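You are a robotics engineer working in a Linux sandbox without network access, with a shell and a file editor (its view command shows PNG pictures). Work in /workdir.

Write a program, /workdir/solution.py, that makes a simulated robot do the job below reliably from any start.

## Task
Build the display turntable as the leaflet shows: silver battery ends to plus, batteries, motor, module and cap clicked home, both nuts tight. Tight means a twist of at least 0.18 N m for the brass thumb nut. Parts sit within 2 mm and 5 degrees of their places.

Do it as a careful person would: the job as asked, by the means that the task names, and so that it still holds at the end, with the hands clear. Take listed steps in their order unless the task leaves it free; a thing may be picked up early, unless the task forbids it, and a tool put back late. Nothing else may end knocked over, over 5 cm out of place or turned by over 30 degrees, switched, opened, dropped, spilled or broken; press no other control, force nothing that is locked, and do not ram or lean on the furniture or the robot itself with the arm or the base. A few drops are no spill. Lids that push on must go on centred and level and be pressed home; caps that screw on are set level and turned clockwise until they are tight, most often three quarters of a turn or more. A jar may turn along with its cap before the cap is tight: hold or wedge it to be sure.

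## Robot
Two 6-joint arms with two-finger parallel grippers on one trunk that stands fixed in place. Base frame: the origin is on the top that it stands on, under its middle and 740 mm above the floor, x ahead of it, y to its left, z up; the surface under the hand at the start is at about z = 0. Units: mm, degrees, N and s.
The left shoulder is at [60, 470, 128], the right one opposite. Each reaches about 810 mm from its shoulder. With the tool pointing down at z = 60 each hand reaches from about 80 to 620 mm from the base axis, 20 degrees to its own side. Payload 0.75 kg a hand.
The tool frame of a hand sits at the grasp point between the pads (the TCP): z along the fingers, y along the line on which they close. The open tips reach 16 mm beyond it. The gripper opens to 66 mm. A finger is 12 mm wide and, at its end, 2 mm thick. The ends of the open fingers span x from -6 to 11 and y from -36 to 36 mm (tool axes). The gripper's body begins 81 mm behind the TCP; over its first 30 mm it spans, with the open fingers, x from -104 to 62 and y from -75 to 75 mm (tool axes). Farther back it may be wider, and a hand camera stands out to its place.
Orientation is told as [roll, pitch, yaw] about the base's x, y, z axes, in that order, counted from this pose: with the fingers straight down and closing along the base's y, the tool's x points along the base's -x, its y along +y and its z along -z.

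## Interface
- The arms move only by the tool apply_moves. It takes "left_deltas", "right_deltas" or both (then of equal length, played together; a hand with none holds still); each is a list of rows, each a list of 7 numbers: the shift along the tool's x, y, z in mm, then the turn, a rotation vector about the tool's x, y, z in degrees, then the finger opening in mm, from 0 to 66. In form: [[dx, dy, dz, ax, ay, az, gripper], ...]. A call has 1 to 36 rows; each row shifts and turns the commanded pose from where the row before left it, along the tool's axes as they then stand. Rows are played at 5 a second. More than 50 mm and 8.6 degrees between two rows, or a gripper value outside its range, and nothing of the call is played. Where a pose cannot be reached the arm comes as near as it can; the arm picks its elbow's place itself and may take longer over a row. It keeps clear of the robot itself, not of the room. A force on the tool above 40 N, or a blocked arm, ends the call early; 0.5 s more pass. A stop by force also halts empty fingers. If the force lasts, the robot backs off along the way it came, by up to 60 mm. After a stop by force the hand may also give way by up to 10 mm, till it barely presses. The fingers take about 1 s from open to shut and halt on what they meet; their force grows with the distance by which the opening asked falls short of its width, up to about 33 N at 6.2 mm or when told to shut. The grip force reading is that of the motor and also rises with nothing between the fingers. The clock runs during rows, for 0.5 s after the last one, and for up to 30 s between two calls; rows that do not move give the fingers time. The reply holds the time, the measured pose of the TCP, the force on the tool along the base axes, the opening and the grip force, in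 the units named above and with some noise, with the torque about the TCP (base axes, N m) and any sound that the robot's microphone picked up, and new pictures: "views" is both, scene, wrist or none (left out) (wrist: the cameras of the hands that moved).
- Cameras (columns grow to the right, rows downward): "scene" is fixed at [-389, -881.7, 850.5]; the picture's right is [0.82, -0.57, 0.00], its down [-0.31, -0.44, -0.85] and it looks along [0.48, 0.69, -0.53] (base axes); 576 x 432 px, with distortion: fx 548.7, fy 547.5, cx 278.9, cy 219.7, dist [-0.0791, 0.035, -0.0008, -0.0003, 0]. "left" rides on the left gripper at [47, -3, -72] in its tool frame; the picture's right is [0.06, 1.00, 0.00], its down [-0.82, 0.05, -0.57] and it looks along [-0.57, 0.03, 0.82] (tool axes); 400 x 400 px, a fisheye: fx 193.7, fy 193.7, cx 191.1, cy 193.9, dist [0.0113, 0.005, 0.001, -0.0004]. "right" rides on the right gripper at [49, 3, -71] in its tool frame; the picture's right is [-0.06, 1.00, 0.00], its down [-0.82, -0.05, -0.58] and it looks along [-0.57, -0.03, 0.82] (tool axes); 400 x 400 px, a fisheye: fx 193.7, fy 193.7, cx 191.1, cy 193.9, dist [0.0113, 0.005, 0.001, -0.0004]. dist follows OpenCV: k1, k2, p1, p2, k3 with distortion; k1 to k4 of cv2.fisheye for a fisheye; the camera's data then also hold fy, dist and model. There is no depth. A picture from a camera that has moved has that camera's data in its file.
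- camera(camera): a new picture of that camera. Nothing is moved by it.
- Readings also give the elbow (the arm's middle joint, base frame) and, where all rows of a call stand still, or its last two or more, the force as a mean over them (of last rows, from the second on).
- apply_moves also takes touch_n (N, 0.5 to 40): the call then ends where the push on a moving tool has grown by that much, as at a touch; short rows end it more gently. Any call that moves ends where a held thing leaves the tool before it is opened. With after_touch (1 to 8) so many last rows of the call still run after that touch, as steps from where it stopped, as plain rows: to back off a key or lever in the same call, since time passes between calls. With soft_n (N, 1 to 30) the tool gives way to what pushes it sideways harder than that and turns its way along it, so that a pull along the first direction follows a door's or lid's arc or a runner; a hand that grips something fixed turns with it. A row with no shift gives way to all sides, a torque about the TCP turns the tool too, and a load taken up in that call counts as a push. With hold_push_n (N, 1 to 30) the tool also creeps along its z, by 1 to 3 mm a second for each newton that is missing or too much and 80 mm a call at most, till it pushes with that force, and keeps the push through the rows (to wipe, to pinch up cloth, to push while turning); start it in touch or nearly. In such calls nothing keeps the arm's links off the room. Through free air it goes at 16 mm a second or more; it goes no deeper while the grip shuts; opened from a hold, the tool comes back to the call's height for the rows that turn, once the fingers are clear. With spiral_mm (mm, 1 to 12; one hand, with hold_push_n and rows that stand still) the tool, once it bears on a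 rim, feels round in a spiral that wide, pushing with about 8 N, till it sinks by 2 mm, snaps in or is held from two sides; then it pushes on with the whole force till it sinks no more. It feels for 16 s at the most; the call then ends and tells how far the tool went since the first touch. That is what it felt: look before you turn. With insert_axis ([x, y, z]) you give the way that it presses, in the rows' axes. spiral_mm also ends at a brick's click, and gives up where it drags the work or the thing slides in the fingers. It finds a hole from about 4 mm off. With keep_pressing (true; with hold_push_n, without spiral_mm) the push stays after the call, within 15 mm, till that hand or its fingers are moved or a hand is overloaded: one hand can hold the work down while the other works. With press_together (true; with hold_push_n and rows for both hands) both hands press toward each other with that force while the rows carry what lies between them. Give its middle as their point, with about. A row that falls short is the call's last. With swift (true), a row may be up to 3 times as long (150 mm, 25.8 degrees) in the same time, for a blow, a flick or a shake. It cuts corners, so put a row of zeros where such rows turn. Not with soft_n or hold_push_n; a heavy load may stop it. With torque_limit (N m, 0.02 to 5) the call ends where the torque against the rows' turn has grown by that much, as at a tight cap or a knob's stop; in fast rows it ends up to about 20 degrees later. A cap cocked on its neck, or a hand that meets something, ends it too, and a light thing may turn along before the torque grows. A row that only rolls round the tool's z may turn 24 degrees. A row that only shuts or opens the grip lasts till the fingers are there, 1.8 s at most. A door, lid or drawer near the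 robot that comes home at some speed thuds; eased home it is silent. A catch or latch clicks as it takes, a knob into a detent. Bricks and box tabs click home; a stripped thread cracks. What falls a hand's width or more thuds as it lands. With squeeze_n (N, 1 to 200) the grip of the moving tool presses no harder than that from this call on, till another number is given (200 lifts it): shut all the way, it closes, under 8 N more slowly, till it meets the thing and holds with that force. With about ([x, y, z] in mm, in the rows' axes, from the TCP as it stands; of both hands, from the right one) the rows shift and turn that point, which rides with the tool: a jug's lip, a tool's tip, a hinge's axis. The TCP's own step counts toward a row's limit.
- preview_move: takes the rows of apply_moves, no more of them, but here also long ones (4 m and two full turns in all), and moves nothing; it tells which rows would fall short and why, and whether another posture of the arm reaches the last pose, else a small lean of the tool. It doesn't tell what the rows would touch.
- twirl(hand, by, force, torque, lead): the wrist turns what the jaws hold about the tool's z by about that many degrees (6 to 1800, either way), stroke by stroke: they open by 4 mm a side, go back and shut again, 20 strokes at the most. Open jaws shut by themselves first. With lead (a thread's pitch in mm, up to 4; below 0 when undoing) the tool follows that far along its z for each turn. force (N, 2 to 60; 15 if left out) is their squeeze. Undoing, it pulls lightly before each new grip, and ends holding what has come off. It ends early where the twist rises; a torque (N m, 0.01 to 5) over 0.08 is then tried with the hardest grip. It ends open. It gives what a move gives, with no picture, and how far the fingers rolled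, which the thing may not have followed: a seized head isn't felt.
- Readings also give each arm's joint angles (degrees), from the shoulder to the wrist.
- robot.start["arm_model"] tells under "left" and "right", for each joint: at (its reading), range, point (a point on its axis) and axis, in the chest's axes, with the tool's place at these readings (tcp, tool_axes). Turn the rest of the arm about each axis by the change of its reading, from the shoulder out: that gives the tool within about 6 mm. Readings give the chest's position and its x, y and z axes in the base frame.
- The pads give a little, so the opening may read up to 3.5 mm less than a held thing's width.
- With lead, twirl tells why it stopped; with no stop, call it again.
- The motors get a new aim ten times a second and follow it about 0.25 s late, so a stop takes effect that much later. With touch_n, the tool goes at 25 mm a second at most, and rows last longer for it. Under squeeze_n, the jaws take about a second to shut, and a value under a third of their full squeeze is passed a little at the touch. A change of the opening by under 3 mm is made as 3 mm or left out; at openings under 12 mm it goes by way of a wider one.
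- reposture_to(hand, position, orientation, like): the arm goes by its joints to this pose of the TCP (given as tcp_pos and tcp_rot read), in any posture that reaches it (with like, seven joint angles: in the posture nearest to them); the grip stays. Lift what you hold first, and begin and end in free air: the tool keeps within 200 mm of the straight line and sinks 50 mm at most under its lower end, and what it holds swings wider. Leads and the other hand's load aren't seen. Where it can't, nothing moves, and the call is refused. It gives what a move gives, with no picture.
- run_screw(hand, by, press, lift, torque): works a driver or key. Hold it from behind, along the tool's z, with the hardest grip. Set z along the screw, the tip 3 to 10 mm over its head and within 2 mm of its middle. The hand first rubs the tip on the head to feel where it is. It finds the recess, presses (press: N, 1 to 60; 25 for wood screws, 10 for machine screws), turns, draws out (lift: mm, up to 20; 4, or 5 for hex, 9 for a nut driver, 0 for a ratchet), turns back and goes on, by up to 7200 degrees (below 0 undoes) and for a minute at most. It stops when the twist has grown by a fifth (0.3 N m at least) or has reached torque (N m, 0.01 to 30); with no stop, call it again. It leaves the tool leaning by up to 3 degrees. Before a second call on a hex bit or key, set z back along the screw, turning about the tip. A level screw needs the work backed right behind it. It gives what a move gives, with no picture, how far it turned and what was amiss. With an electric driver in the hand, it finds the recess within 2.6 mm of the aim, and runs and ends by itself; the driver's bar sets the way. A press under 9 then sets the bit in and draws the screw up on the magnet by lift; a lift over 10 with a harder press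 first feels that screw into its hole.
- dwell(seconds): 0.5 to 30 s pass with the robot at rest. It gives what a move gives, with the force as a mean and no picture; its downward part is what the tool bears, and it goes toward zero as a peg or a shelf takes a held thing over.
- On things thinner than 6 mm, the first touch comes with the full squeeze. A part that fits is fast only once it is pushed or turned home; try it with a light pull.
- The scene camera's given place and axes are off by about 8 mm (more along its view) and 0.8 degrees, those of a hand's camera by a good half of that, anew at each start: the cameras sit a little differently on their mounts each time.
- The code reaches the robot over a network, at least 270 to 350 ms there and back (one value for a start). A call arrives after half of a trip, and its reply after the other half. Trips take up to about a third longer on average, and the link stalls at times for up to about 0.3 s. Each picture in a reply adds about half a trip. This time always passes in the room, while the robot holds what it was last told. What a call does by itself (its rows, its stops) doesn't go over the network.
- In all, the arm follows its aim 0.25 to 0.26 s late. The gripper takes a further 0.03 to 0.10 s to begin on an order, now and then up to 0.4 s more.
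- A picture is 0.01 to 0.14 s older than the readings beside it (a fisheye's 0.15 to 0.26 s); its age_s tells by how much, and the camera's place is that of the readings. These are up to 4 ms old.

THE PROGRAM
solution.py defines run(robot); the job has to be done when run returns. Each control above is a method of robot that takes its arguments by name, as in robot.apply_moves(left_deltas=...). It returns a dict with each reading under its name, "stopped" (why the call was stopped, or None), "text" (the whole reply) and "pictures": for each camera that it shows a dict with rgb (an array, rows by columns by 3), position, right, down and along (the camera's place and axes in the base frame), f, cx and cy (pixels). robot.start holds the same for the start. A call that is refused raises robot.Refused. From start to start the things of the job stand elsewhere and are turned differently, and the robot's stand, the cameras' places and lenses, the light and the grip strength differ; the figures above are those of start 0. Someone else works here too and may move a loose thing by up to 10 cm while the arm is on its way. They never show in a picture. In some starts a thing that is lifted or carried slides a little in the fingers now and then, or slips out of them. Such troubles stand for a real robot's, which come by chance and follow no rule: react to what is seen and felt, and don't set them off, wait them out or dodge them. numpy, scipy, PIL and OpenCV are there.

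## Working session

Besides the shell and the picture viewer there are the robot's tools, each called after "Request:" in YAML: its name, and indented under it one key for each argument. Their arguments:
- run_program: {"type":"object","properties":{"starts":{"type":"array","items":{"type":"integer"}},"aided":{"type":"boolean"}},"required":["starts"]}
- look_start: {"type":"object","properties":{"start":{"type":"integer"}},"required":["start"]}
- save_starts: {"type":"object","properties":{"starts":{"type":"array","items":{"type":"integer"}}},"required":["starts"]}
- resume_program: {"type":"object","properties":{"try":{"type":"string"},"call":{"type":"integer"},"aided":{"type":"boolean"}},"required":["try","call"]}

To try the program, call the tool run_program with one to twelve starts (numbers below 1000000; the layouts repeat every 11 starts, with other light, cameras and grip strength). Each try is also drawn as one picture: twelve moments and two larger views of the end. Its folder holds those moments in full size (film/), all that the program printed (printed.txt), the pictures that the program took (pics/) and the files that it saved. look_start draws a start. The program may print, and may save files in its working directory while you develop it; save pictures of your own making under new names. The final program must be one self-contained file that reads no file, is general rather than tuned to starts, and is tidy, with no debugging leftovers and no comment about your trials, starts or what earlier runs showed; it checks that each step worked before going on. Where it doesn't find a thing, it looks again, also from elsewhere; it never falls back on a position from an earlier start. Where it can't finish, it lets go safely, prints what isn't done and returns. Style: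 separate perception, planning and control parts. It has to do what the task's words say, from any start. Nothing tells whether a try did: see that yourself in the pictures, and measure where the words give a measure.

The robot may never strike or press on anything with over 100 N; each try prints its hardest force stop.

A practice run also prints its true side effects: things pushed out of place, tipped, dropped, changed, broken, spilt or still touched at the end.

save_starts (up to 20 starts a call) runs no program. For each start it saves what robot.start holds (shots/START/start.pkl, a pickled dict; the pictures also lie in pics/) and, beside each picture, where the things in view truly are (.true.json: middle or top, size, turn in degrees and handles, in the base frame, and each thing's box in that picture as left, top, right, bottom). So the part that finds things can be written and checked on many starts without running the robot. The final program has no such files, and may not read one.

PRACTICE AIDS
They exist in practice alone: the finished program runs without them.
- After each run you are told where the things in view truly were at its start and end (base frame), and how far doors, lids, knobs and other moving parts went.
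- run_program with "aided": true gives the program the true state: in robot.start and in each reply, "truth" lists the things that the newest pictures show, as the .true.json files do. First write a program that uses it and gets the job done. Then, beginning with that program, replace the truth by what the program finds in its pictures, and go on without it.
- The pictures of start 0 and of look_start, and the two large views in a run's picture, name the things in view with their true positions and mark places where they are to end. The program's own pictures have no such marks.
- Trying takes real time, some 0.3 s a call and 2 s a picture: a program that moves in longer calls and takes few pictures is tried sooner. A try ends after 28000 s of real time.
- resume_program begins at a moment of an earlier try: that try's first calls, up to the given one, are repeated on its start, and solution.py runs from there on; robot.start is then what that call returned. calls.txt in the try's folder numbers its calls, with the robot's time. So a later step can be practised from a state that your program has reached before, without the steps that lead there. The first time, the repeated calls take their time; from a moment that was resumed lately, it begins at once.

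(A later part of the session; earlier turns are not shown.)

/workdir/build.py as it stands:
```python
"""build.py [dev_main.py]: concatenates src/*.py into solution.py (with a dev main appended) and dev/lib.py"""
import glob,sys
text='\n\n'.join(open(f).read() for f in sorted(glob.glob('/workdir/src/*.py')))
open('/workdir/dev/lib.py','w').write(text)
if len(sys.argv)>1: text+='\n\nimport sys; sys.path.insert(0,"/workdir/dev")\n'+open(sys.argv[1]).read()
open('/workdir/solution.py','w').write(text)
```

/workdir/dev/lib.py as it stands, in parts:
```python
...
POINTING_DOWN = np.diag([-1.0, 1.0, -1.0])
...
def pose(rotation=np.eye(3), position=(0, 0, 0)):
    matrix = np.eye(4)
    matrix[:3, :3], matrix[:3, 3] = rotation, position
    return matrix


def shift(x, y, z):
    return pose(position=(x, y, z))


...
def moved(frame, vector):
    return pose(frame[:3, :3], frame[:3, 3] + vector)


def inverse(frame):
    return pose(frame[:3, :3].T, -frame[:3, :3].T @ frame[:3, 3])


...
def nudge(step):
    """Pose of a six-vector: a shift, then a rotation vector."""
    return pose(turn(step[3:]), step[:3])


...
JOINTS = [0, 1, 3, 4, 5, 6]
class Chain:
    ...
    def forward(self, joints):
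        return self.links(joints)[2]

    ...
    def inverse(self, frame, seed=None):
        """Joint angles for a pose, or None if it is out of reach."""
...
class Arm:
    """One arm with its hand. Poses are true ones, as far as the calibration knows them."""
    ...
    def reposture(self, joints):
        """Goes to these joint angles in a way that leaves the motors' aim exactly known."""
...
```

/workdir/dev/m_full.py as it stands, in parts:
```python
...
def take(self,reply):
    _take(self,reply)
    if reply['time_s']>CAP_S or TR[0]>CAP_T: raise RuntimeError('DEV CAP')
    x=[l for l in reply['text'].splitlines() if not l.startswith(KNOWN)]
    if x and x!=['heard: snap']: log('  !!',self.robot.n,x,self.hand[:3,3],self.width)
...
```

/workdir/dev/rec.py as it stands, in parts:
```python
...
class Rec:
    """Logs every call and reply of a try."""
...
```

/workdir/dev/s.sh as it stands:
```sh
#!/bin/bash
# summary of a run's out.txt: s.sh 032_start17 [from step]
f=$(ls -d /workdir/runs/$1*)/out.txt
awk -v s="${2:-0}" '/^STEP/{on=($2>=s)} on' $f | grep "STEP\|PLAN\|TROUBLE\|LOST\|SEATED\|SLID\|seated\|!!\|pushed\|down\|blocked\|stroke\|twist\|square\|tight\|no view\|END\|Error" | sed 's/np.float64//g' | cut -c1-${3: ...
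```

View /workdir/pics/a.png

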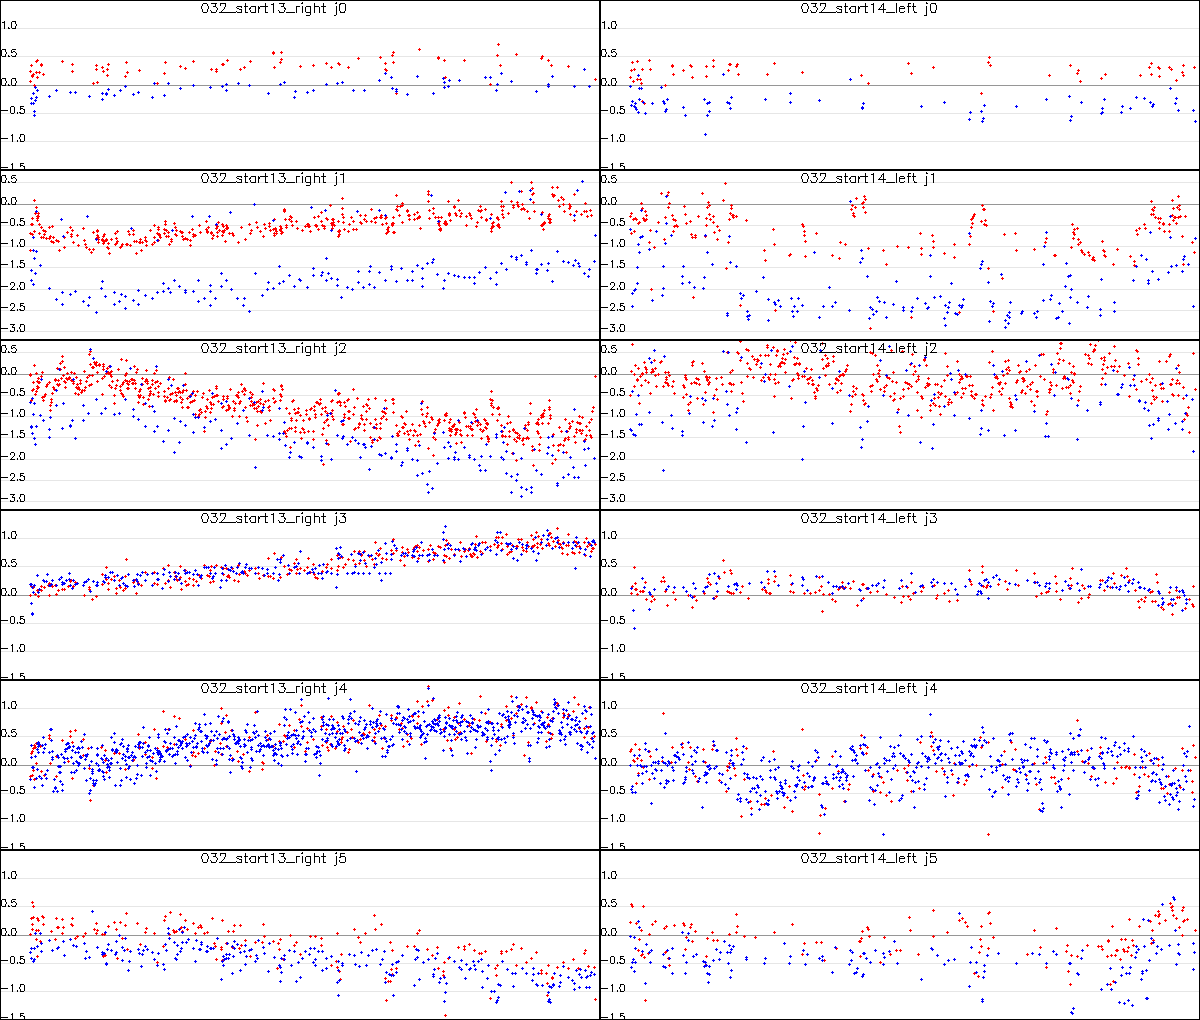

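```bash
cd /workdir/dev; ./s.sh 032_start14 0 110 | grep STEP; python3 aims.py 032_start14 395 470
```

```text
STEP 0 battery call 44 sim 166.00 wall 91.73 cpu 19.11
STEP 1 battery call 102 sim 267.80 wall 148.55 cpu 22.10
STEP 2 module call 245 sim 436.30 wall 248.14 cpu 28.34
STEP 3 motor call 287 sim 523.70 wall 305.54 cpu 31.40
STEP 4 white gear call 327 sim 606.20 wall 353.75 cpu 34.31
STEP 5 yellow gear call 377 sim 694.00 wall 411.37 cpu 36.94
STEP 6 blue gear call 488 sim 871.30 wall 532.62 cpu 40.23
STEP 7 red gear call 552 sim 971.30 wall 584.91 cpu 42.05
STEP 8 top plate call 639 sim 1117.70 wall 678.47 cpu 44.28
STEP 9 nut call 1222 sim 2026.00 wall 1171.79 cpu 59.50
STEP 10 nut call 1362 sim 2314.90 wall 1360.66 cpu 62.86
STEP 11 ball call 1499 sim 2643.30 wall 1565.73 cpu 68.62
STEP 12 ball call 1543 sim 2737.80 wall 1612.73 cpu 73.44
STEP 13 ball call 1577 sim 2811.60 wall 1654.47 cpu 77.35
STEP 14 platter call 1619 sim 2901.70 wall 1699.89 cpu 80.84
STEP 15 cap call 1665 sim 2995.50 wall 1754.56 cpu 83.02
395 3 dA  0.12 -0.00  0.32 -0.70 -1.14 | dq  0.01 -0.03  0.33 -0.44 -1.40 | lead  0.46 -0.51 -0.58 -0.43  0.34 | z 90.2 Fz 1.9
396 3 dA  0.00  0.23 -0.00 -0.02 -0.33 | dq  0.05  0.19 -0.07 -0.23 -0.05 | lead  0.41 -0.47 -0.52 -0.22  0.06 | z 89.0 Fz 1.3
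397 3 dA -0.00  0.15  0.21  0.31 -0.21 | dq  0.14  0.11  0.26  0.14 -0.67 | lead  0.27 -0.44 -0.57 -0.05  0.52 | z 86.9 Fz 2.1
398 3 dA -0.00  0.07  0.15 -0.31 -0.30 | dq -0.03  0.01  0.20 -0.03  0.09 | lead  0.30 -0.37 -0.62 -0.33  0.13 | z 85.8 Fz 0.8
399 3 dA  0.00  0.04  0.20  0.06 -0.37 | dq  0.04  0.04  0.08 -0.07 -0.54 | lead  0.25 -0.38 -0.51 -0.20  0.29 | z 85.1 Fz 1.5
400 2 dA  0.00  0.13  0.20  0.00 -0.33 | dq  0.01  0.02  0.14  0.00 -0.15 | lead  0.24 -0.26 -0.45 -0.20  0.11 | z 84.3 Fz 3.9
401 2 dA  0.00  0.05  0.08  0.00 -0.13 | dq  0.00  0.00  0.00  0.00  0.00 | lead  0.24 -0.21 -0.37 -0.20 -0.02 | z 84.3 Fz 7.8
402 2 dA  0.00  0.24  0.18 -0.02 -0.01 | dq  0.01  0.02 -0.01 -0.00 -0.01 | lead  0.23  0.01 -0.18 -0.22 -0.01 | z 84.2 Fz 8.0
403 2 dA  0.00  0.06  0.04 -0.00 -0.02 | dq -0.01  0.02 -0.01  0.00 -0.01 | lead  0.24  0.05 -0.13 -0.23 -0.02 | z 84.1 Fz 8.8
404 2 dA  0.00  0.01  0.01 -0.00 -0.02 | dq  0.01  0.06 -0.08 -0.01  0.12 | lead  0.23 -0.00 -0.04 -0.22 -0.15 | z 84.0 Fz 9.7
405 6 dA -0.23 -3.05 -3.74  0.21  3.94 | dq  0.01 -1.36 -2.73  0.08  3.60 | lead -0.01 -1.69 -1.05 -0.09  0.18 | z 108.4 Fz -3.8
406 3 dA -0.37  0.00  1.47 -0.15 -0.63 | dq -0.00 -0.05  0.58 -0.18 -0.43 | lead -0.37 -1.64 -0.16 -0.06 -0.02 | z 105.8 Fz -0.2
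407 3 dA  0.00  1.59  0.76 -0.00 -0.84 | dq -0.06  0.40  0.76 -0.02 -0.98 | lead -0.30 -0.45 -0.16 -0.03  0.12 | z 98.8 Fz 2.4
408 3 dA -0.00  0.30  0.43 -0.08 -0.55 | dq  0.02  0.37  0.25 -0.12 -0.43 | lead -0.33 -0.53  0.02  0.01 -0.00 | z 94.6 Fz 2.5
409 2 dA  0.00 -0.00  0.00 -0.00 -0.00 | dq -0.01 -0.01  0.08  0.00 -0.07 | lead -0.31 -0.52 -0.06  0.00  0.06 | z 94.3 Fz 2.6
410 3 dA  0.00  0.22  0.27  0.08 -0.25 | dq -0.01  0.08  0.69  0.00 -0.67 | lead -0.30 -0.38 -0.49  0.08  0.48 | z 90.2 Fz 1.6
411 3 dA  0.00  0.13 -0.78  0.00 -0.33 | dq -0.05  0.20 -0.14  0.10  0.05 | lead -0.25 -0.46 -1.13 -0.03  0.10 | z 89.3 Fz 0.2
412 3 dA -0.00  0.12  1.04  0.04 -0.37 | dq -0.11  0.01  0.50  0.03 -0.59 | lead -0.13 -0.34 -0.59 -0.02  0.32 | z 86.8 Fz 1.5
413 3 dA  0.00 -0.06  0.25  0.25 -0.56 | dq -0.01  0.10  0.18  0.56 -0.54 | lead -0.13 -0.50 -0.52 -0.33  0.29 | z 85.3 Fz 1.9
414 3 dA  0.00  0.09  0.13  0.02 -0.27 | dq -0.01  0.02  0.21  0.01 -0.23 | lead -0.11 -0.43 -0.59 -0.31  0.25 | z 84.1 Fz 4.3
415 2 dA  0.00  0.13  0.19  0.00 -0.33 | dq -0.00 -0.05  0.11  0.01 -0.16 | lead -0.11 -0.24 -0.51 -0.33  0.08 | z 84.0 Fz 5.7
416 2 dA -0.00  0.25  0.19 -0.04 -0.02 | dq -0.00  0.03 -0.02 -0.00 -0.01 | lead -0.11 -0.02 -0.30 -0.36  0.07 | z 83.9 Fz 8.9
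417 2 dA  0.00  0.06  0.05 -0.01 -0.02 | dq -0.01 -0.05  0.09  0.01 -0.13 | lead -0.10  0.09 -0.34 -0.38  0.18 | z 83.9 Fz 9.1
418 2 dA  0.00  0.00  0.00 -0.00 -0.00 | dq -0.01  0.01 -0.02  0.00  0.01 | lead -0.08  0.08 -0.32 -0.38  0.17 | z 83.9 Fz 9.4
419 6 dA  0.08 -3.18 -3.43  0.37  3.63 | dq -0.01 -1.21 -2.70  0.18  3.43 | lead  0.01 -1.90 -1.05 -0.20  0.38 | z 106.9 Fz -3.8
420 3 dA  0.00  1.71  0.81 -0.60 -0.18 | dq  0.07  0.09  0.40 -0.66 -0.15 | lead -0.05 -0.28 -0.65 -0.14  0.35 | z 104.0 Fz 2.2
421 3 dA  0.00  0.29  0.50  0.00 -0.84 | dq -0.03  0.48  0.27  0.01 -0.75 | lead -0.02 -0.47 -0.41 -0.15  0.25 | z 98.9 Fz 2.0
422 3 dA -0.00  0.29  0.44 -0.01 -0.58 | dq  0.00  0.15  0.45  0.02 -0.70 | lead -0.02 -0.34 -0.42 -0.19  0.37 | z 95.5 Fz 3.5
423 2 dA  0.00 -0.00  0.00  0.00 -0.00 | dq -0.01 -0.01  0.08  0.00 -0.07 | lead -0.01 -0.32 -0.50 -0.19  0.44 | z 95.2 Fz 2.5
424 3 dA  0.00  0.31  0.16 -0.03 -0.23 | dq  0.00  0.72  0.02 -0.16 -0.16 | lead -0.01 -0.73 -0.36 -0.06  0.37 | z 89.3 Fz 1.5
425 3 dA  0.00 -1.25  0.24  0.00 -0.39 | dq -0.01 -0.06  0.17  0.01 -0.22 | lead -0.00 -1.93 -0.29 -0.06  0.19 | z 88.9 Fz -1.3
426 3 dA -0.00  1.46  0.07  0.06 -0.04 | dq -0.02  0.16  0.12 -0.02  0.02 | lead  0.02 -0.63 -0.35  0.01  0.13 | z 87.0 Fz 1.9
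427 3 dA -0.00  0.11  0.09  0.04 -0.17 | dq  0.00 -0.01  0.06  0.00 -0.05 | lead  0.01 -0.51 -0.32  0.05  0.01 | z 86.8 Fz 1.7
428 3 dA -0.00  0.07  0.19 -0.01 -0.30 | dq  0.01  0.03  0.50  0.12 -0.63 | lead -0.00 -0.47 -0.63 -0.07  0.35 | z 84.1 Fz 1.1
429 2 dA  0.00  0.13  0.19  0.00 -0.33 | dq -0.00  0.02  0.02  0.01 -0.13 | lead  0.00 -0.36 -0.45 -0.09  0.15 | z 83.9 Fz 6.5
430 2 dA -0.00  0.26  0.20 -0.02 -0.04 | dq  0.00  0.04 -0.06 -0.00  0.02 | lead -0.00 -0.14 -0.19 -0.10  0.08 | z 83.9 Fz 9.3
431 2 dA -0.00  0.05  0.04 -0.00 -0.00 | dq -0.01 -0.04  0.11  0.01 -0.17 | lead  0.01 -0.05 -0.26 -0.12  0.25 | z 83.7 Fz 9.1
432 2 dA  0.00  0.01  0.02 -0.00 -0.03 | dq -0.00 -0.01 -0.01 -0.00  0.02 | lead  0.01 -0.03 -0.23 -0.12  0.20 | z 83.8 Fz 6.5
433 6 dA -0.01 -3.19 -3.50  0.11  3.62 | dq  0.00 -1.40 -2.49  0.08  3.50 | lead -0.00 -1.83 -1.24 -0.09  0.32 | z 107.3 Fz -3.8
434 3 dA  0.69 -0.44  2.24 -0.28 -1.20 | dq  0.41 -0.46  1.31 -0.33 -0.90 | lead  0.28 -1.80 -0.31 -0.03  0.01 | z 104.3 Fz -3.0
435 3 dA -0.00  1.56  0.64  0.00 -0.83 | dq  0.04  0.42  0.34  0.04 -0.83 | lead  0.24 -0.66 -0.01 -0.07  0.01 | z 99.4 Fz 1.8
436 3 dA  0.00  0.36  0.38 -0.07 -0.37 | dq  0.01  0.21  0.81 -0.11 -0.72 | lead  0.22 -0.51 -0.44 -0.03  0.36 | z 93.7 Fz 2.4
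437 2 dA -0.00 -0.00  0.00  0.00 -0.00 | dq  0.01 -0.02  0.08  0.00 -0.05 | lead  0.21 -0.49 -0.51 -0.03  0.41 | z 93.5 Fz 2.4
438 3 dA -0.55  0.19  0.00  0.10 -0.48 | dq -0.18  0.00  0.21  0.25 -0.50 | lead -0.17 -0.30 -0.73 -0.17  0.43 | z 92.5 Fz 2.2
439 3 dA  0.54  0.13  0.00 -0.00 -0.33 | dq  0.00  0.39 -0.07  0.07  0.08 | lead  0.37 -0.57 -0.66 -0.24  0.03 | z 89.7 Fz 1.2
440 3 dA -0.00  0.15  0.37  0.22 -0.29 | dq  0.06  0.07  0.33 -0.07 -0.81 | lead  0.31 -0.49 -0.62  0.05  0.55 | z 87.6 Fz 2.4
441 3 dA -0.00  0.03  0.21 -0.14 -0.39 | dq -0.00  0.00  0.48 -0.01 -0.28 | lead  0.31 -0.46 -0.88 -0.08  0.43 | z 85.2 Fz 0.2
442 3 dA  0.00 -0.05  0.23  0.00 -0.56 | dq  0.03  0.00  0.16  0.06 -0.76 | lead  0.28 -0.52 -0.81 -0.13  0.64 | z 84.5 Fz 1.5
443 2 dA  0.00  0.13  0.19  0.00 -0.33 | dq  0.00  0.01  0.09  0.00 -0.10 | lead  0.28 -0.39 -0.71 -0.13  0.41 | z 84.0 Fz 7.2
444 2 dA  0.00  0.28  0.23 -0.02 -0.08 | dq  0.00 -0.02 -0.03 -0.00  0.05 | lead  0.28 -0.09 -0.45 -0.15  0.28 | z 84.3 Fz 7.1
445 2 dA -0.00  0.03  0.01 -0.00  0.05 | dq -0.01  0.01 -0.02  0.00  0.01 | lead  0.29 -0.08 -0.43 -0.16  0.32 | z 84.3 Fz 7.7
446 2 dA -0.00  0.00  0.00 -0.00 -0.00 | dq -0.00 -0.06  0.10  0.01 -0.14 | lead  0.29 -0.02 -0.53 -0.17  0.46 | z 84.3 Fz 7.2
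447 6 dA -0.29 -3.18 -3.41  0.16  3.29 | dq  0.01 -1.59 -2.70  0.01  3.39 | lead -0.01 -1.60 -1.24 -0.02  0.37 | z 110.3 Fz -3.4
448 3 dA -0.48  2.29 -0.91 -0.08  0.91 | dq -0.22  0.86 -0.70 -0.05  0.65 | lead -0.27 -0.18 -1.45 -0.04  0.63 | z 106.9 Fz -0.5
449 3 dA -0.00  0.48  1.42 -0.01 -0.84 | dq -0.20  0.65  0.60 -0.03 -0.75 | lead -0.07 -0.35 -0.63 -0.02  0.53 | z 98.7 Fz 2.0
450 3 dA -0.00  0.26  0.46  0.45 -0.67 | dq -0.00  0.36  0.20  0.67 -0.47 | lead -0.06 -0.45 -0.37 -0.24  0.33 | z 95.0 Fz 2.3
451 2 dA  0.00 -0.00  0.00 -0.00 -0.00 | dq  0.01  0.05 -0.03 -0.01  0.07 | lead -0.07 -0.50 -0.34 -0.23  0.26 | z 94.7 Fz 2.2
452 3 dA  0.59 -1.29  0.66 -0.54 -0.73 | dq  0.17 -0.01  0.64 -0.47 -0.61 | lead  0.36 -1.79 -0.33 -0.31  0.14 | z 91.5 Fz -0.9
453 3 dA  0.00  0.00  0.30  0.00 -0.32 | dq  0.14 -0.05  0.28 -0.31 -0.47 | lead  0.21 -1.73 -0.31  0.00  0.28 | z 90.5 Fz -1.5
454 3 dA -0.00  1.51  0.24 -0.13 -0.30 | dq  0.02  0.31  0.40 -0.19 -0.51 | lead  0.19 -0.53 -0.47  0.07  0.49 | z 86.0 Fz 2.3
455 3 dA  0.00 -0.00  0.00 -0.05 -0.24 | dq  0.01  0.04  0.10  0.01 -0.24 | lead  0.18 -0.58 -0.57  0.01  0.49 | z 85.2 Fz 2.0
456 3 dA  0.00  0.00  0.21 -0.02 -0.21 | dq -0.00  0.05  0.14 -0.01 -0.09 | lead  0.18 -0.63 -0.49 -0.00  0.37 | z 84.1 Fz 7.2
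457 2 dA -0.00  0.13  0.19 -0.00 -0.33 | dq  0.00 -0.02  0.04  0.01 -0.12 | lead  0.18 -0.47 -0.34 -0.01  0.15 | z 84.1 Fz 6.5
458 2 dA -0.00  0.24  0.18 -0.00 -0.00 | dq  0.05 -0.03  0.05 -0.11 -0.13 | lead  0.14 -0.20 -0.21  0.09  0.29 | z 84.1 Fz 9.5
459 2 dA -0.00  0.05  0.04  0.01  0.00 | dq  0.00  0.01  0.01  0.00 -0.02 | lead  0.14 -0.16 -0.18  0.10  0.30 | z 84.0 Fz 7.0
460 2 dA -0.00  0.01  0.01 -0.00 -0.02 | dq -0.00 -0.00  0.00  0.00 -0.00 | lead  0.14 -0.15 -0.17  0.10  0.29 | z 84.0 Fz 7.6
461 6 dA -0.14 -2.94 -3.46 -0.09  3.51 | dq -0.03 -1.41 -2.29  0.21  3.23 | lead  0.03 -1.68 -1.34 -0.21  0.57 | z 106.6 Fz -3.9
462 3 dA -0.43 -0.32  2.07  0.27 -0.47 | dq -0.34 -0.44  1.47  0.18 -0.20 | lead -0.06 -1.57 -0.74 -0.11  0.30 | z 102.5 Fz 0.1
463 3 dA  0.54  1.61  0.39 -0.00 -0.84 | dq  0.24  0.46  0.30  0.02 -0.97 | lead  0.24 -0.41 -0.66 -0.13  0.42 | z 97.5 Fz 1.9
464 3 dA  0.00  0.22  0.41 -0.07 -0.70 | dq  0.00  0.23  0.23 -0.19 -0.68 | lead  0.24 -0.42 -0.48 -0.01  0.40 | z 94.6 Fz 1.7
465 2 dA  0.00 -0.00  0.00 -0.00 -0.00 | dq  0.01  0.05 -0.04 -0.01  0.09 | lead  0.23 -0.47 -0.44  0.00  0.30 | z 94.4 Fz 2.2
466 3 dA -0.00  0.14  0.36  0.04 -0.44 | dq  0.03  0.14  0.47  0.01 -0.61 | lead  0.20 -0.47 -0.54  0.03  0.48 | z 91.0 Fz 2.6
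467 3 dA -0.00  0.13  0.20  0.00 -0.33 | dq  0.01  0.08  0.16 -0.02 -0.05 | lead  0.19 -0.42 -0.50  0.05  0.20 | z 89.5 Fz 0.6
468 3 dA -0.00  0.15  0.20 -0.12 -0.30 | dq -0.03  0.16  0.09 -0.00 -0.15 | lead  0.23 -0.43 -0.40 -0.07  0.05 | z 87.8 Fz 1.4
469 3 dA -0.00  0.14  0.07  0.07 -0.14 | dq  0.00 -0.01  0.07  0.00 -0.06 | lead  0.22 -0.29 -0.40  0.00 -0.03 | z 87.5 Fz 1.5
470 3 dA -0.00  0.07  0.19 -0.01 -0.30 | dq  0.05  0.18  0.23  0.02 -0.61 | lead  0.17 -0.40 -0.44 -0.02  0.28 | z 85.0 Fz 1.3
[  5.78 -14.5  106.47   2.5   85.21   3.91]
```

```bash
cd /workdir/dev; python3 aims.py 032_start14 352 376; python3 aims.py 032_start14 1180 1221
```

```text
352 3 dA  0.00  0.21  0.42 -0.39 -0.75 | dq -0.22  0.28  0.49 -0.19 -0.97 | lead -0.24 -0.34 -0.40 -0.12  0.21 | z 89.6 Fz 2.0
353 2 dA  0.00 -0.00  0.00 -0.00 -0.00 | dq -0.01  0.00  0.06  0.00 -0.06 | lead -0.23 -0.34 -0.46 -0.12  0.27 | z 89.3 Fz 2.0
354 3 dA -0.00  0.18  0.00  0.39 -0.35 | dq -0.03  0.26  0.11  0.46 -0.45 | lead -0.20 -0.42 -0.57 -0.19  0.37 | z 86.8 Fz 1.4
355 3 dA  0.54  0.00  0.31 -0.00 -0.33 | dq  0.05  0.08  0.02 -0.12 -0.01 | lead  0.29 -0.50 -0.28 -0.06  0.05 | z 86.1 Fz 1.5
356 3 dA -0.00  0.25  0.12  0.04 -0.23 | dq  0.13  0.14  0.34  0.00 -0.58 | lead  0.16 -0.38 -0.49 -0.03  0.39 | z 83.4 Fz 2.0
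357 3 dA  0.00  0.00  0.14 -0.28 -0.34 | dq -0.01  0.01  0.04 -0.21 -0.16 | lead  0.17 -0.39 -0.40 -0.09  0.21 | z 83.1 Fz 1.5
358 3 dA -0.00  0.15  0.16  0.01 -0.26 | dq -0.02  0.07  0.17  0.00 -0.14 | lead  0.19 -0.31 -0.41 -0.08  0.09 | z 81.7 Fz 2.1
359 2 dA -0.00  0.14  0.19 -0.00 -0.33 | dq  0.04 -0.02  0.47 -0.10 -0.65 | lead  0.14 -0.15 -0.69  0.02  0.41 | z 79.6 Fz 2.8
360 2 dA -0.00  0.15  0.20 -0.00 -0.35 | dq  0.01  0.08  0.13  0.01 -0.30 | lead  0.14 -0.08 -0.62  0.01  0.37 | z 78.4 Fz 4.6
361 2 dA -0.00  0.09  0.11 -0.00 -0.20 | dq  0.01  0.01  0.03 -0.00 -0.04 | lead  0.13  0.00 -0.54  0.01  0.21 | z 78.2 Fz 6.8
362 2 dA  0.00  0.25  0.19  0.01 -0.03 | dq  0.00  0.44  0.11 -0.00  0.04 | lead  0.12 -0.19 -0.46  0.02  0.14 | z 74.1 Fz 3.1
363 2 dA -0.00  0.05  0.19 -0.01 -0.66 | dq  0.00  0.14  0.19  0.01 -0.54 | lead  0.12 -0.28 -0.47  0.00  0.02 | z 72.1 Fz 2.5
364 2 dA -0.00  0.15  0.18 -0.00 -0.33 | dq  0.01  0.11  0.27  0.01 -0.47 | lead  0.11 -0.24 -0.55 -0.00  0.16 | z 70.0 Fz 2.9
365 2 dA -0.00  0.16  0.19 -0.00 -0.34 | dq -0.02  0.18  0.18  0.00 -0.37 | lead  0.13 -0.27 -0.54 -0.01  0.18 | z 67.7 Fz 2.9
366 2 dA -0.00  0.17  0.20 -0.00 -0.37 | dq -0.01  0.11  0.17  0.01 -0.28 | lead  0.14 -0.20 -0.52 -0.01  0.10 | z 66.0 Fz 2.8
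367 2 dA -0.00  0.13  0.14 -0.00 -0.27 | dq  0.02  0.11  0.11  0.00 -0.22 | lead  0.12 -0.19 -0.49 -0.02  0.05 | z 64.6 Fz 3.0
368 2 dA -0.00  0.11  0.12 -0.00 -0.23 | dq -0.01  0.14  0.04  0.00 -0.08 | lead  0.13 -0.22 -0.41 -0.02 -0.10 | z 63.3 Fz 5.8
369 2 dA -0.00  0.10  0.11 -0.00 -0.21 | dq -0.01 -0.04  0.10  0.00 -0.17 | lead  0.14 -0.09 -0.40 -0.02 -0.14 | z 63.1 Fz 8.3
370 2 dA -0.00  0.26  0.19  0.01 -0.03 | dq  0.01  0.03 -0.05 -0.00  0.02 | lead  0.12  0.14 -0.16 -0.02 -0.19 | z 63.1 Fz 12.1
371 2 dA -0.00  0.05  0.03  0.00  0.00 | dq -0.01  0.02 -0.01  0.00 -0.01 | lead  0.14  0.17 -0.12 -0.02 -0.18 | z 63.0 Fz 12.4
372 2 dA -0.00  0.01  0.01 -0.00 -0.02 | dq -0.00 -0.07  0.09  0.00 -0.12 | lead  0.14  0.25 -0.21 -0.02 -0.07 | z 63.1 Fz 12.5
373 2 dA -0.14 -1.23 -0.61  0.02  0.07 | dq  0.02  0.02 -0.22 -0.01  0.41 | lead -0.02 -1.00 -0.59  0.01 -0.41 | z 64.0 Fz -1.5
374 2 dA -0.00  0.00 -0.00  0.00  0.00 | dq  0.00 -0.04  0.04 -0.11 -0.30 | lead -0.02 -0.96 -0.63  0.12 -0.11 | z 64.2 Fz -0.9
375 5 dA  0.02 -2.74 -3.41 -0.10  5.03 | dq -0.02 -1.89 -2.98  0.05  4.58 | lead  0.02 -1.81 -1.06 -0.04  0.34 | z 93.5 Fz -3.9
376 5 dA -0.13 -1.08 -3.44  0.32  6.49 | dq -0.01 -1.35 -3.17  0.34  6.14 | lead -0.10 -1.53 -1.32 -0.05  0.70 | z 119.7 Fz -3.8
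[  5.78 -14.5  106.47   2.5   85.21   3.91]
1180 7 dA  0.01  0.32 -6.79 -0.23  4.67 | dq -0.00  0.26 -5.54 -0.14  5.01 | lead  0.00 -0.91 -1.47  0.15  0.14 | z 150.9 Fz -5.6
1181 3 dA -0.55  0.87 -1.04  0.34  2.16 | dq -0.30  0.76 -1.35  0.44  2.25 | lead -0.25 -0.80 -1.16  0.05  0.05 | z 149.9 Fz -1.5
1182 3 dA  0.00  0.01  2.26 -0.02 -1.19 | dq  0.04 -0.12  2.05 -0.17 -1.54 | lead -0.29 -0.68 -0.96  0.20  0.40 | z 140.2 Fz 1.5
1183 3 dA  0.00 -1.79  1.51 -0.04 -1.56 | dq -0.04 -0.07  1.43  0.03 -1.58 | lead -0.25 -2.40 -0.87  0.13  0.42 | z 133.5 Fz -1.1
1184 2 dA -0.00  0.00 -0.00 -0.00  0.00 | dq -0.01  0.02 -0.08  0.00  0.05 | lead -0.24 -2.42 -0.80  0.13  0.37 | z 133.7 Fz 0.7
1185 3 dA -0.00  1.57 -1.04  0.04  0.09 | dq -0.01  0.06 -0.37  0.11  0.04 | lead -0.22 -0.91 -1.47  0.06  0.42 | z 135.1 Fz -5.1
1186 3 dA  0.55 -0.06  1.34 -0.00 -0.43 | dq  0.16  0.05  0.23 -0.16 -0.11 | lead  0.16 -1.02 -0.36  0.21  0.09 | z 133.4 Fz 0.7
1187 3 dA  0.00 -1.40  0.72 -0.29 -0.63 | dq  0.04 -0.04  0.79 -0.18 -0.68 | lead  0.12 -2.38 -0.43  0.11  0.15 | z 129.6 Fz 1.1
1188 3 dA -0.00  0.00  0.35 -0.09 -0.20 | dq  0.01  0.06  0.12 -0.04 -0.28 | lead  0.12 -2.45 -0.20  0.05  0.22 | z 128.4 Fz 0.7
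1189 3 dA -0.00  0.10  0.19 -0.02 -0.18 | dq  0.01 -0.11  0.35 -0.00 -0.24 | lead  0.11 -2.24 -0.36  0.03  0.28 | z 127.6 Fz 1.3
1190 2 dA  0.00 -0.04  0.45 -0.00 -0.41 | dq  0.04 -0.12  0.36 -0.04 -0.33 | lead  0.07 -2.16 -0.27  0.07  0.20 | z 126.9 Fz 1.2
1191 2 dA  0.00  0.30  0.36  0.12 -0.04 | dq -0.02  0.05 -0.12  0.02  0.38 | lead  0.09 -1.91  0.21  0.17 -0.22 | z 126.9 Fz -0.6
1192 2 dA  0.00  0.06  0.04  0.02  0.01 | dq  0.01 -0.02  0.05 -0.00 -0.03 | lead  0.08 -1.84  0.21  0.19 -0.18 | z 126.8 Fz -0.5
1193 2 dA  0.00 -0.00  0.02  0.00 -0.02 | dq -0.01  0.02  0.13  0.01 -0.16 | lead  0.09 -1.86  0.10  0.18 -0.04 | z 125.9 Fz 0.9
1194 2 dA  0.00 -0.01  0.20 -0.00 -0.18 | dq  0.02 -0.04  0.27 -0.00 -0.23 | lead  0.07 -1.83  0.03  0.18 -0.00 | z 124.9 Fz 1.4
1195 2 dA  0.00 -0.01  0.22 -0.00 -0.20 | dq  0.01 -0.03  0.09 -0.04 -0.15 | lead  0.06 -1.81  0.16  0.22 -0.06 | z 124.8 Fz 1.3
1196 6 dA -0.06  1.57 -7.44 -0.22  5.26 | dq  0.01  0.96 -6.78 -0.09  5.43 | lead -0.01 -1.21 -0.50  0.09 -0.22 | z 151.2 Fz -5.5
1197 3 dA  0.34  0.63  0.36  0.44  0.20 | dq  0.02  0.64 -0.17  0.22  0.30 | lead  0.31 -1.22  0.03  0.32 -0.33 | z 145.6 Fz -2.0
1198 3 dA  0.00 -1.60  2.13  0.00 -1.20 | dq  0.04 -0.12  2.43  0.12 -1.71 | lead  0.27 -2.70 -0.28  0.20  0.18 | z 133.9 Fz 1.4
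1199 3 dA  0.00  0.00  0.31 -0.01 -0.50 | dq  0.06 -0.04  0.31  0.12 -0.54 | lead  0.21 -2.66 -0.28  0.07  0.22 | z 132.7 Fz 0.8
1200 2 dA  0.00  0.00 -0.00 -0.00  0.00 | dq  0.01 -0.01 -0.02 -0.00  0.03 | lead  0.20 -2.65 -0.26  0.07  0.19 | z 132.9 Fz 1.0
1201 3 dA -0.56 -0.15  0.96  0.04 -0.92 | dq -0.06 -0.07  0.21  0.06 -0.27 | lead -0.30 -2.74  0.49  0.05 -0.46 | z 132.5 Fz -1.6
1202 3 dA  0.00 -0.05  0.41  0.00 -0.35 | dq -0.02 -0.12  0.64  0.00 -0.52 | lead -0.28 -2.67  0.26  0.05 -0.29 | z 130.3 Fz 1.3
1203 3 dA -0.00  0.00  0.12 -0.02  0.06 | dq -0.05 -0.02  0.03  0.10 -0.05 | lead -0.22 -2.65  0.35 -0.07 -0.18 | z 130.3 Fz 1.1
1204 3 dA -0.00  0.19  0.41  0.14 -0.35 | dq  0.01 -0.12  0.41 -0.06 -0.16 | lead -0.23 -2.34  0.34  0.13 -0.38 | z 129.3 Fz -1.7
1205 3 dA  0.00 -0.13  0.66 -0.02 -0.45 | dq -0.03  0.06  0.29  0.19 -0.42 | lead -0.21 -2.54  0.72 -0.08 -0.41 | z 127.2 Fz 0.6
1206 2 dA  0.00 -0.05  0.47 -0.00 -0.42 | dq  0.03 -0.07  0.60 -0.06 -0.40 | lead -0.24 -2.52  0.60 -0.02 -0.44 | z 124.7 Fz 2.0
1207 2 dA  0.00 -0.05  0.58 -0.00 -0.52 | dq -0.04  0.01 -0.02  0.02 -0.21 | lead -0.20 -2.58  1.20 -0.04 -0.75 | z 124.8 Fz 0.6
1208 2 dA  0.00  0.31  0.18  0.08  0.11 | dq -0.00  0.03  0.67  0.02 -0.38 | lead -0.20 -2.30  0.71  0.02 -0.26 | z 120.9 Fz 0.8
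1209 2 dA  0.00 -0.38  0.67 -0.09 -0.90 | dq -0.03 -0.16  1.72 -0.15 -1.39 | lead -0.17 -2.52 -0.34  0.08  0.24 | z 113.4 Fz 1.3
1210 2 dA  0.00 -0.08  1.58 -0.00 -1.50 | dq  0.03  0.05  0.92 -0.07 -1.16 | lead -0.20 -2.64  0.31  0.15 -0.10 | z 108.2 Fz 0.3
1211 2 dA  0.00 -0.01  1.02 -0.00 -1.00 | dq -0.04 -0.04  1.42  0.07 -1.19 | lead -0.16 -2.61 -0.10  0.08  0.09 | z 101.1 Fz 0.4
1212 2 dA  0.00  0.03  1.31 -0.00 -1.33 | dq  0.00 -0.05  1.28  0.00 -1.23 | lead -0.16 -2.53 -0.07  0.07 -0.01 | z 94.9 Fz -1.0
1213 2 dA  0.00  0.06  1.07 -0.00 -1.13 | dq -0.02 -0.02  1.06 -0.08 -1.23 | lead -0.15 -2.45 -0.06  0.15  0.08 | z 89.6 Fz -0.2
1214 2 dA  0.00  0.08  0.86 -0.00 -0.94 | dq  0.01 -0.43  0.92 -0.10 -0.99 | lead -0.16 -1.94 -0.12  0.24  0.13 | z 89.1 Fz 3.5
1215 2 dA  0.00  0.32  0.28  0.10  0.01 | dq  0.04 -0.21  0.49 -0.03 -0.05 | lead -0.19 -1.41 -0.33  0.38  0.18 | z 88.5 Fz -1.3
1216 2 dA  0.00  0.07  0.14  0.02 -0.09 | dq  0.01 -0.01  0.02 -0.00 -0.01 | lead -0.20 -1.32 -0.21  0.40  0.10 | z 88.5 Fz -1.0
1217 2 dA -0.00 -0.00 -0.00  0.00 -0.00 | dq  0.00  0.00  0.00  0.00  0.00 | lead -0.20 -1.32 -0.21  0.40  0.10 | z 88.5 Fz -1.6
1218 2 dA  0.20 -0.43  0.01 -0.40 -0.10 | dq -0.01  0.06 -0.11 -0.02  0.06 | lead  0.01 -1.82 -0.10  0.02 -0.06 | z 88.5 Fz 2.5
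1219 2 dA  0.00 -0.00  0.00 -0.00 -0.00 | dq -0.01 -0.12  0.23  0.02 -0.34 | lead  0.02 -1.70 -0.33  0.00  0.28 | z 88.5 Fz 1.2
1220 5 dA -0.02 -0.88 -5.65  0.02  5.29 | dq -0.01 -0.00 -5.84 -0.14  5.80 | lead  0.01 -2.57 -0.14  0.16 -0.23 | z 119.1 Fz -3.7
1221 7 dA -1.81 -8.35  0.82  2.25 -0.93 | dq -1.60 -8.11  0.44  2.30 -0.65 | lead -0.20 -2.82  0.25  0.11 -0.51 | z 196.8 Fz -1.9
[  5.78 -14.5  106.47   2.5   85.21   3.91]
```

```bash
cd /workdir/dev; cat rec.py; cat > m_noise.py <<'EOF'
from rec import Rec
import pickle
def run(robot):
    robot=Rec(robot); a=Arm(robot,'left'); out=[]
    def note(tag):
        out.append(dict(tag=tag,q=a.joints.copy(),aim=a.aim.copy(),F=a.force,T=a.torque,t=a.reply['time_s'],tcp=np.array(a.reply['left_tcp_pos']),coarse=np.array(a.reply['left_joint angles'])[JOINTS],text=a.reply['text'] if len(out)<3 else ''))
    def rows(R,tag,**o):
        a.take(robot.apply_moves(left_deltas=[list(map(float,r))+[66.0] for r in R],views='none',**o))
        f=a.chain.forward(a.aim)
        ab=shift(*o.get('about',(0,0,0)))
        for r in R: f=f@ab@nudge(np.array(r,float))@inverse(ab)
        a.aim=a.chain.inverse(f,a.aim); note(tag)
    home=a.chain.inverse(pose(POINTING_DOWN,(330,130,200)))
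    O=[0]*6
    def reset(): a.reposture(home+np.array([0,-3,-3,0,6,0])); a.reposture(home); note('reset')
    reset()
    for i in range(10): rows([O,O],'still')
    for i in range(24): rows([[0,0,0.02*(-1)**i,0,0,0],O],'tiny')
    reset()
    for i in range(24): rows([[0,0,1,0,0,0],O],'1mm')
    reset()
    for i in range(24): rows([[0,0,0.25,0,0,0]]*4+[O],'4x.25mm')
    reset()
    for i in range(24): rows([[0,0,0,0,0.1,0],O],'about',about=a.chain.wrist.tolist())
    reset()
    for i in range(24):
        a.reposture(a.chain.inverse(moved(a.chain.forward(a.aim),-1*Z),a.aim)); note('rep1mm')
    reset()
    for i in range(24):
        a.reposture(a.aim+np.array([0,0,0,0,0.1,0])); note('repj4')
    pickle.dump(out,open('noise.pkl','wb'))
EOF
cd ..; python3 build.py dev/m_noise.py
```

```text
import pickle, time
class Rec:
    """Logs every call and reply of a try."""
    def __init__(s, robot):
        s._r=robot; s.start=robot.start; s.Refused=robot.Refused
        s._f=open('log.pkl','wb'); s.n=0; s.t0=time.time(); s._put('start',{},robot.start)
    def _put(s,name,k,r):
        pickle.dump(dict(name=name,args=k,reply=r,n=s.n,wall=time.time()-s.t0),s._f); s._f.flush()
    def __getattr__(s,name):
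        def call(**k):
            s.n+=1
            r=getattr(s._r,name)(**k); s._put(name,k,r); return r
        return call
    def note(s,tag,**k): s._put('note:'+tag,k,None)
def read(run):
    import glob
    p=glob.glob(f'/workdir/runs/{run}*/log.pkl')[0]
    out=[]
    with open(p,'rb') as f:
        while True:
            try: out.append(pickle.load(f))
            except (EOFError,pickle.UnpicklingError): return out
```

Request:
run_program:
  starts: [14,17]
  aided: true

```text
start 14: the program ran to its end; ended at 215 s after 166 calls; force stops 0; side effects: none; picture: runs/033_start14/film.png
truly, at the start (base frame, mm): white gear middle [213.0, -395.0, 17.0], turned -90.0 degrees; yellow gear middle [207.0, -180.0, 17.0], turned 25.0 degrees; blue gear middle [235.0, -311.0, 17.0], turned -5.0 degrees; red drive gear middle [477.0, -430.0, 36.0], turned 32.0 degrees; clear top plate middle [433.0, 306.0, 18.0], turned -171.0 degrees; steel ball middle [433.0, 192.0, 17.0], turned 55.0 degrees; steel ball middle [203.0, 112.0, 17.0], turned -179.0 degrees; steel ball middle [401.0, 193.0, 17.0], turned -162.0 degrees; black platter middle [368.0, -265.0, 19.0], turned -90.0 degrees; green battery middle [229.0, 351.0, 17.0], turned -179.0 degrees; green battery middle [191.0, 273.0, 19.0], turned 27.0 degrees; brass thumb nut middle [308.0, 148.0, 17.0], turned 23.0 degrees; brass thumb nut middle [273.0, 104.0, 17.0], turned -87.0 degrees; round motor middle [222.0, 172.0, 22.0], turned 51.0 degrees; speed module middle [174.0, 72.0, 19.0], turned -123.0 degrees; silver centre cap middle [332.0, -388.0, 17.0], turned 36.0 degrees
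truly, at the end (base frame, mm): white gear middle [213.0, -395.0, 17.0], turned -90.0 degrees; yellow gear middle [207.0, -180.0, 17.0], turned 25.0 degrees; blue gear middle [235.0, -311.0, 17.0], turned -5.0 degrees; red drive gear middle [477.0, -430.0, 36.0], turned 32.0 degrees; clear top plate middle [433.0, 306.0, 18.0], turned -171.0 degrees; steel ball middle [433.0, 192.0, 17.0], turned 55.0 degrees; steel ball middle [203.0, 112.0, 17.0], turned -179.0 degrees; steel ball middle [401.0, 193.0, 17.0], turned -162.0 degrees; black platter middle [368.0, -265.0, 19.0], turned -90.0 degrees; green battery middle [229.0, 351.0, 17.0], turned -179.0 degrees; green battery middle [191.0, 273.0, 19.0], turned 27.0 degrees; brass thumb nut middle [308.0, 148.0, 17.0], turned 23.0 degrees; brass thumb nut middle [273.0, 104.0, 17.0], turned -87.0 degrees; round motor middle [222.0, 172.0, 22.0], turned 51.0 degrees; speed module middle [174.0, 72.0, 19.0], turned -123.0 degrees; silver centre cap middle [332.0, -388.0, 17.0], turned 36.0 degrees

start 17: the program ran to its end; ended at 214 s after 166 calls; force stops 0; side effects: none; picture: runs/033_start17/film.png
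truly, at the start (base frame, mm): white gear middle [205.0, -433.0, 17.0], turned 127.0 degrees; yellow gear middle [234.0, -191.0, 17.0], turned 45.0 degrees; blue gear middle [213.0, -310.0, 17.0], turned -90.0 degrees; red drive gear middle [342.0, -391.0, 39.0], turned -25.0 degrees; clear top plate middle [373.0, 235.0, 18.0], turned -90.0 degrees; steel ball middle [278.0, 359.0, 17.0], turned -75.0 degrees; steel ball middle [168.0, 334.0, 17.0], turned 150.0 degrees; steel ball middle [152.0, -33.0, 7.0], turned 77.0 degrees; black platter middle [368.0, -265.0, 19.0], turned -90.0 degrees; green battery middle [209.0, 267.0, 17.0], turned 175.0 degrees; green battery middle [225.0, 334.0, 17.0], turned 92.0 degrees; brass thumb nut middle [305.0, 97.0, 17.0], turned -41.0 degrees; brass thumb nut middle [200.0, -119.0, 17.0], turned 120.0 degrees; round motor middle [185.0, 88.0, 22.0], turned 16.0 degrees; speed module middle [179.0, 174.0, 19.0], turned 167.0 degrees; silver centre cap middle [457.0, -413.0, 17.0], turned 50.0 degrees
truly, at the end (base frame, mm): white gear middle [205.0, -433.0, 17.0], turned 127.0 degrees; yellow gear middle [234.0, -191.0, 17.0], turned 45.0 degrees; blue gear middle [213.0, -310.0, 17.0], turned -90.0 degrees; red drive gear middle [342.0, -391.0, 39.0], turned -25.0 degrees; clear top plate middle [373.0, 235.0, 18.0], turned -90.0 degrees; steel ball middle [278.0, 359.0, 17.0], turned -75.0 degrees; steel ball middle [168.0, 334.0, 17.0], turned 150.0 degrees; steel ball middle [152.0, -33.0, 7.0], turned 77.0 degrees; black platter middle [368.0, -265.0, 19.0], turned -90.0 degrees; green battery middle [209.0, 267.0, 17.0], turned 175.0 degrees; green battery middle [225.0, 334.0, 17.0], turned 92.0 degrees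; brass thumb nut middle [305.0, 97.0, 17.0], turned -41.0 degrees; brass thumb nut middle [200.0, -119.0, 17.0], turned 120.0 degrees; round motor middle [185.0, 88.0, 22.0], turned 16.0 degrees; speed module middle [179.0, 174.0, 19.0], turned 167.0 degrees; silver centre cap middle [457.0, -413.0, 17.0], turned 50.0 degrees
```

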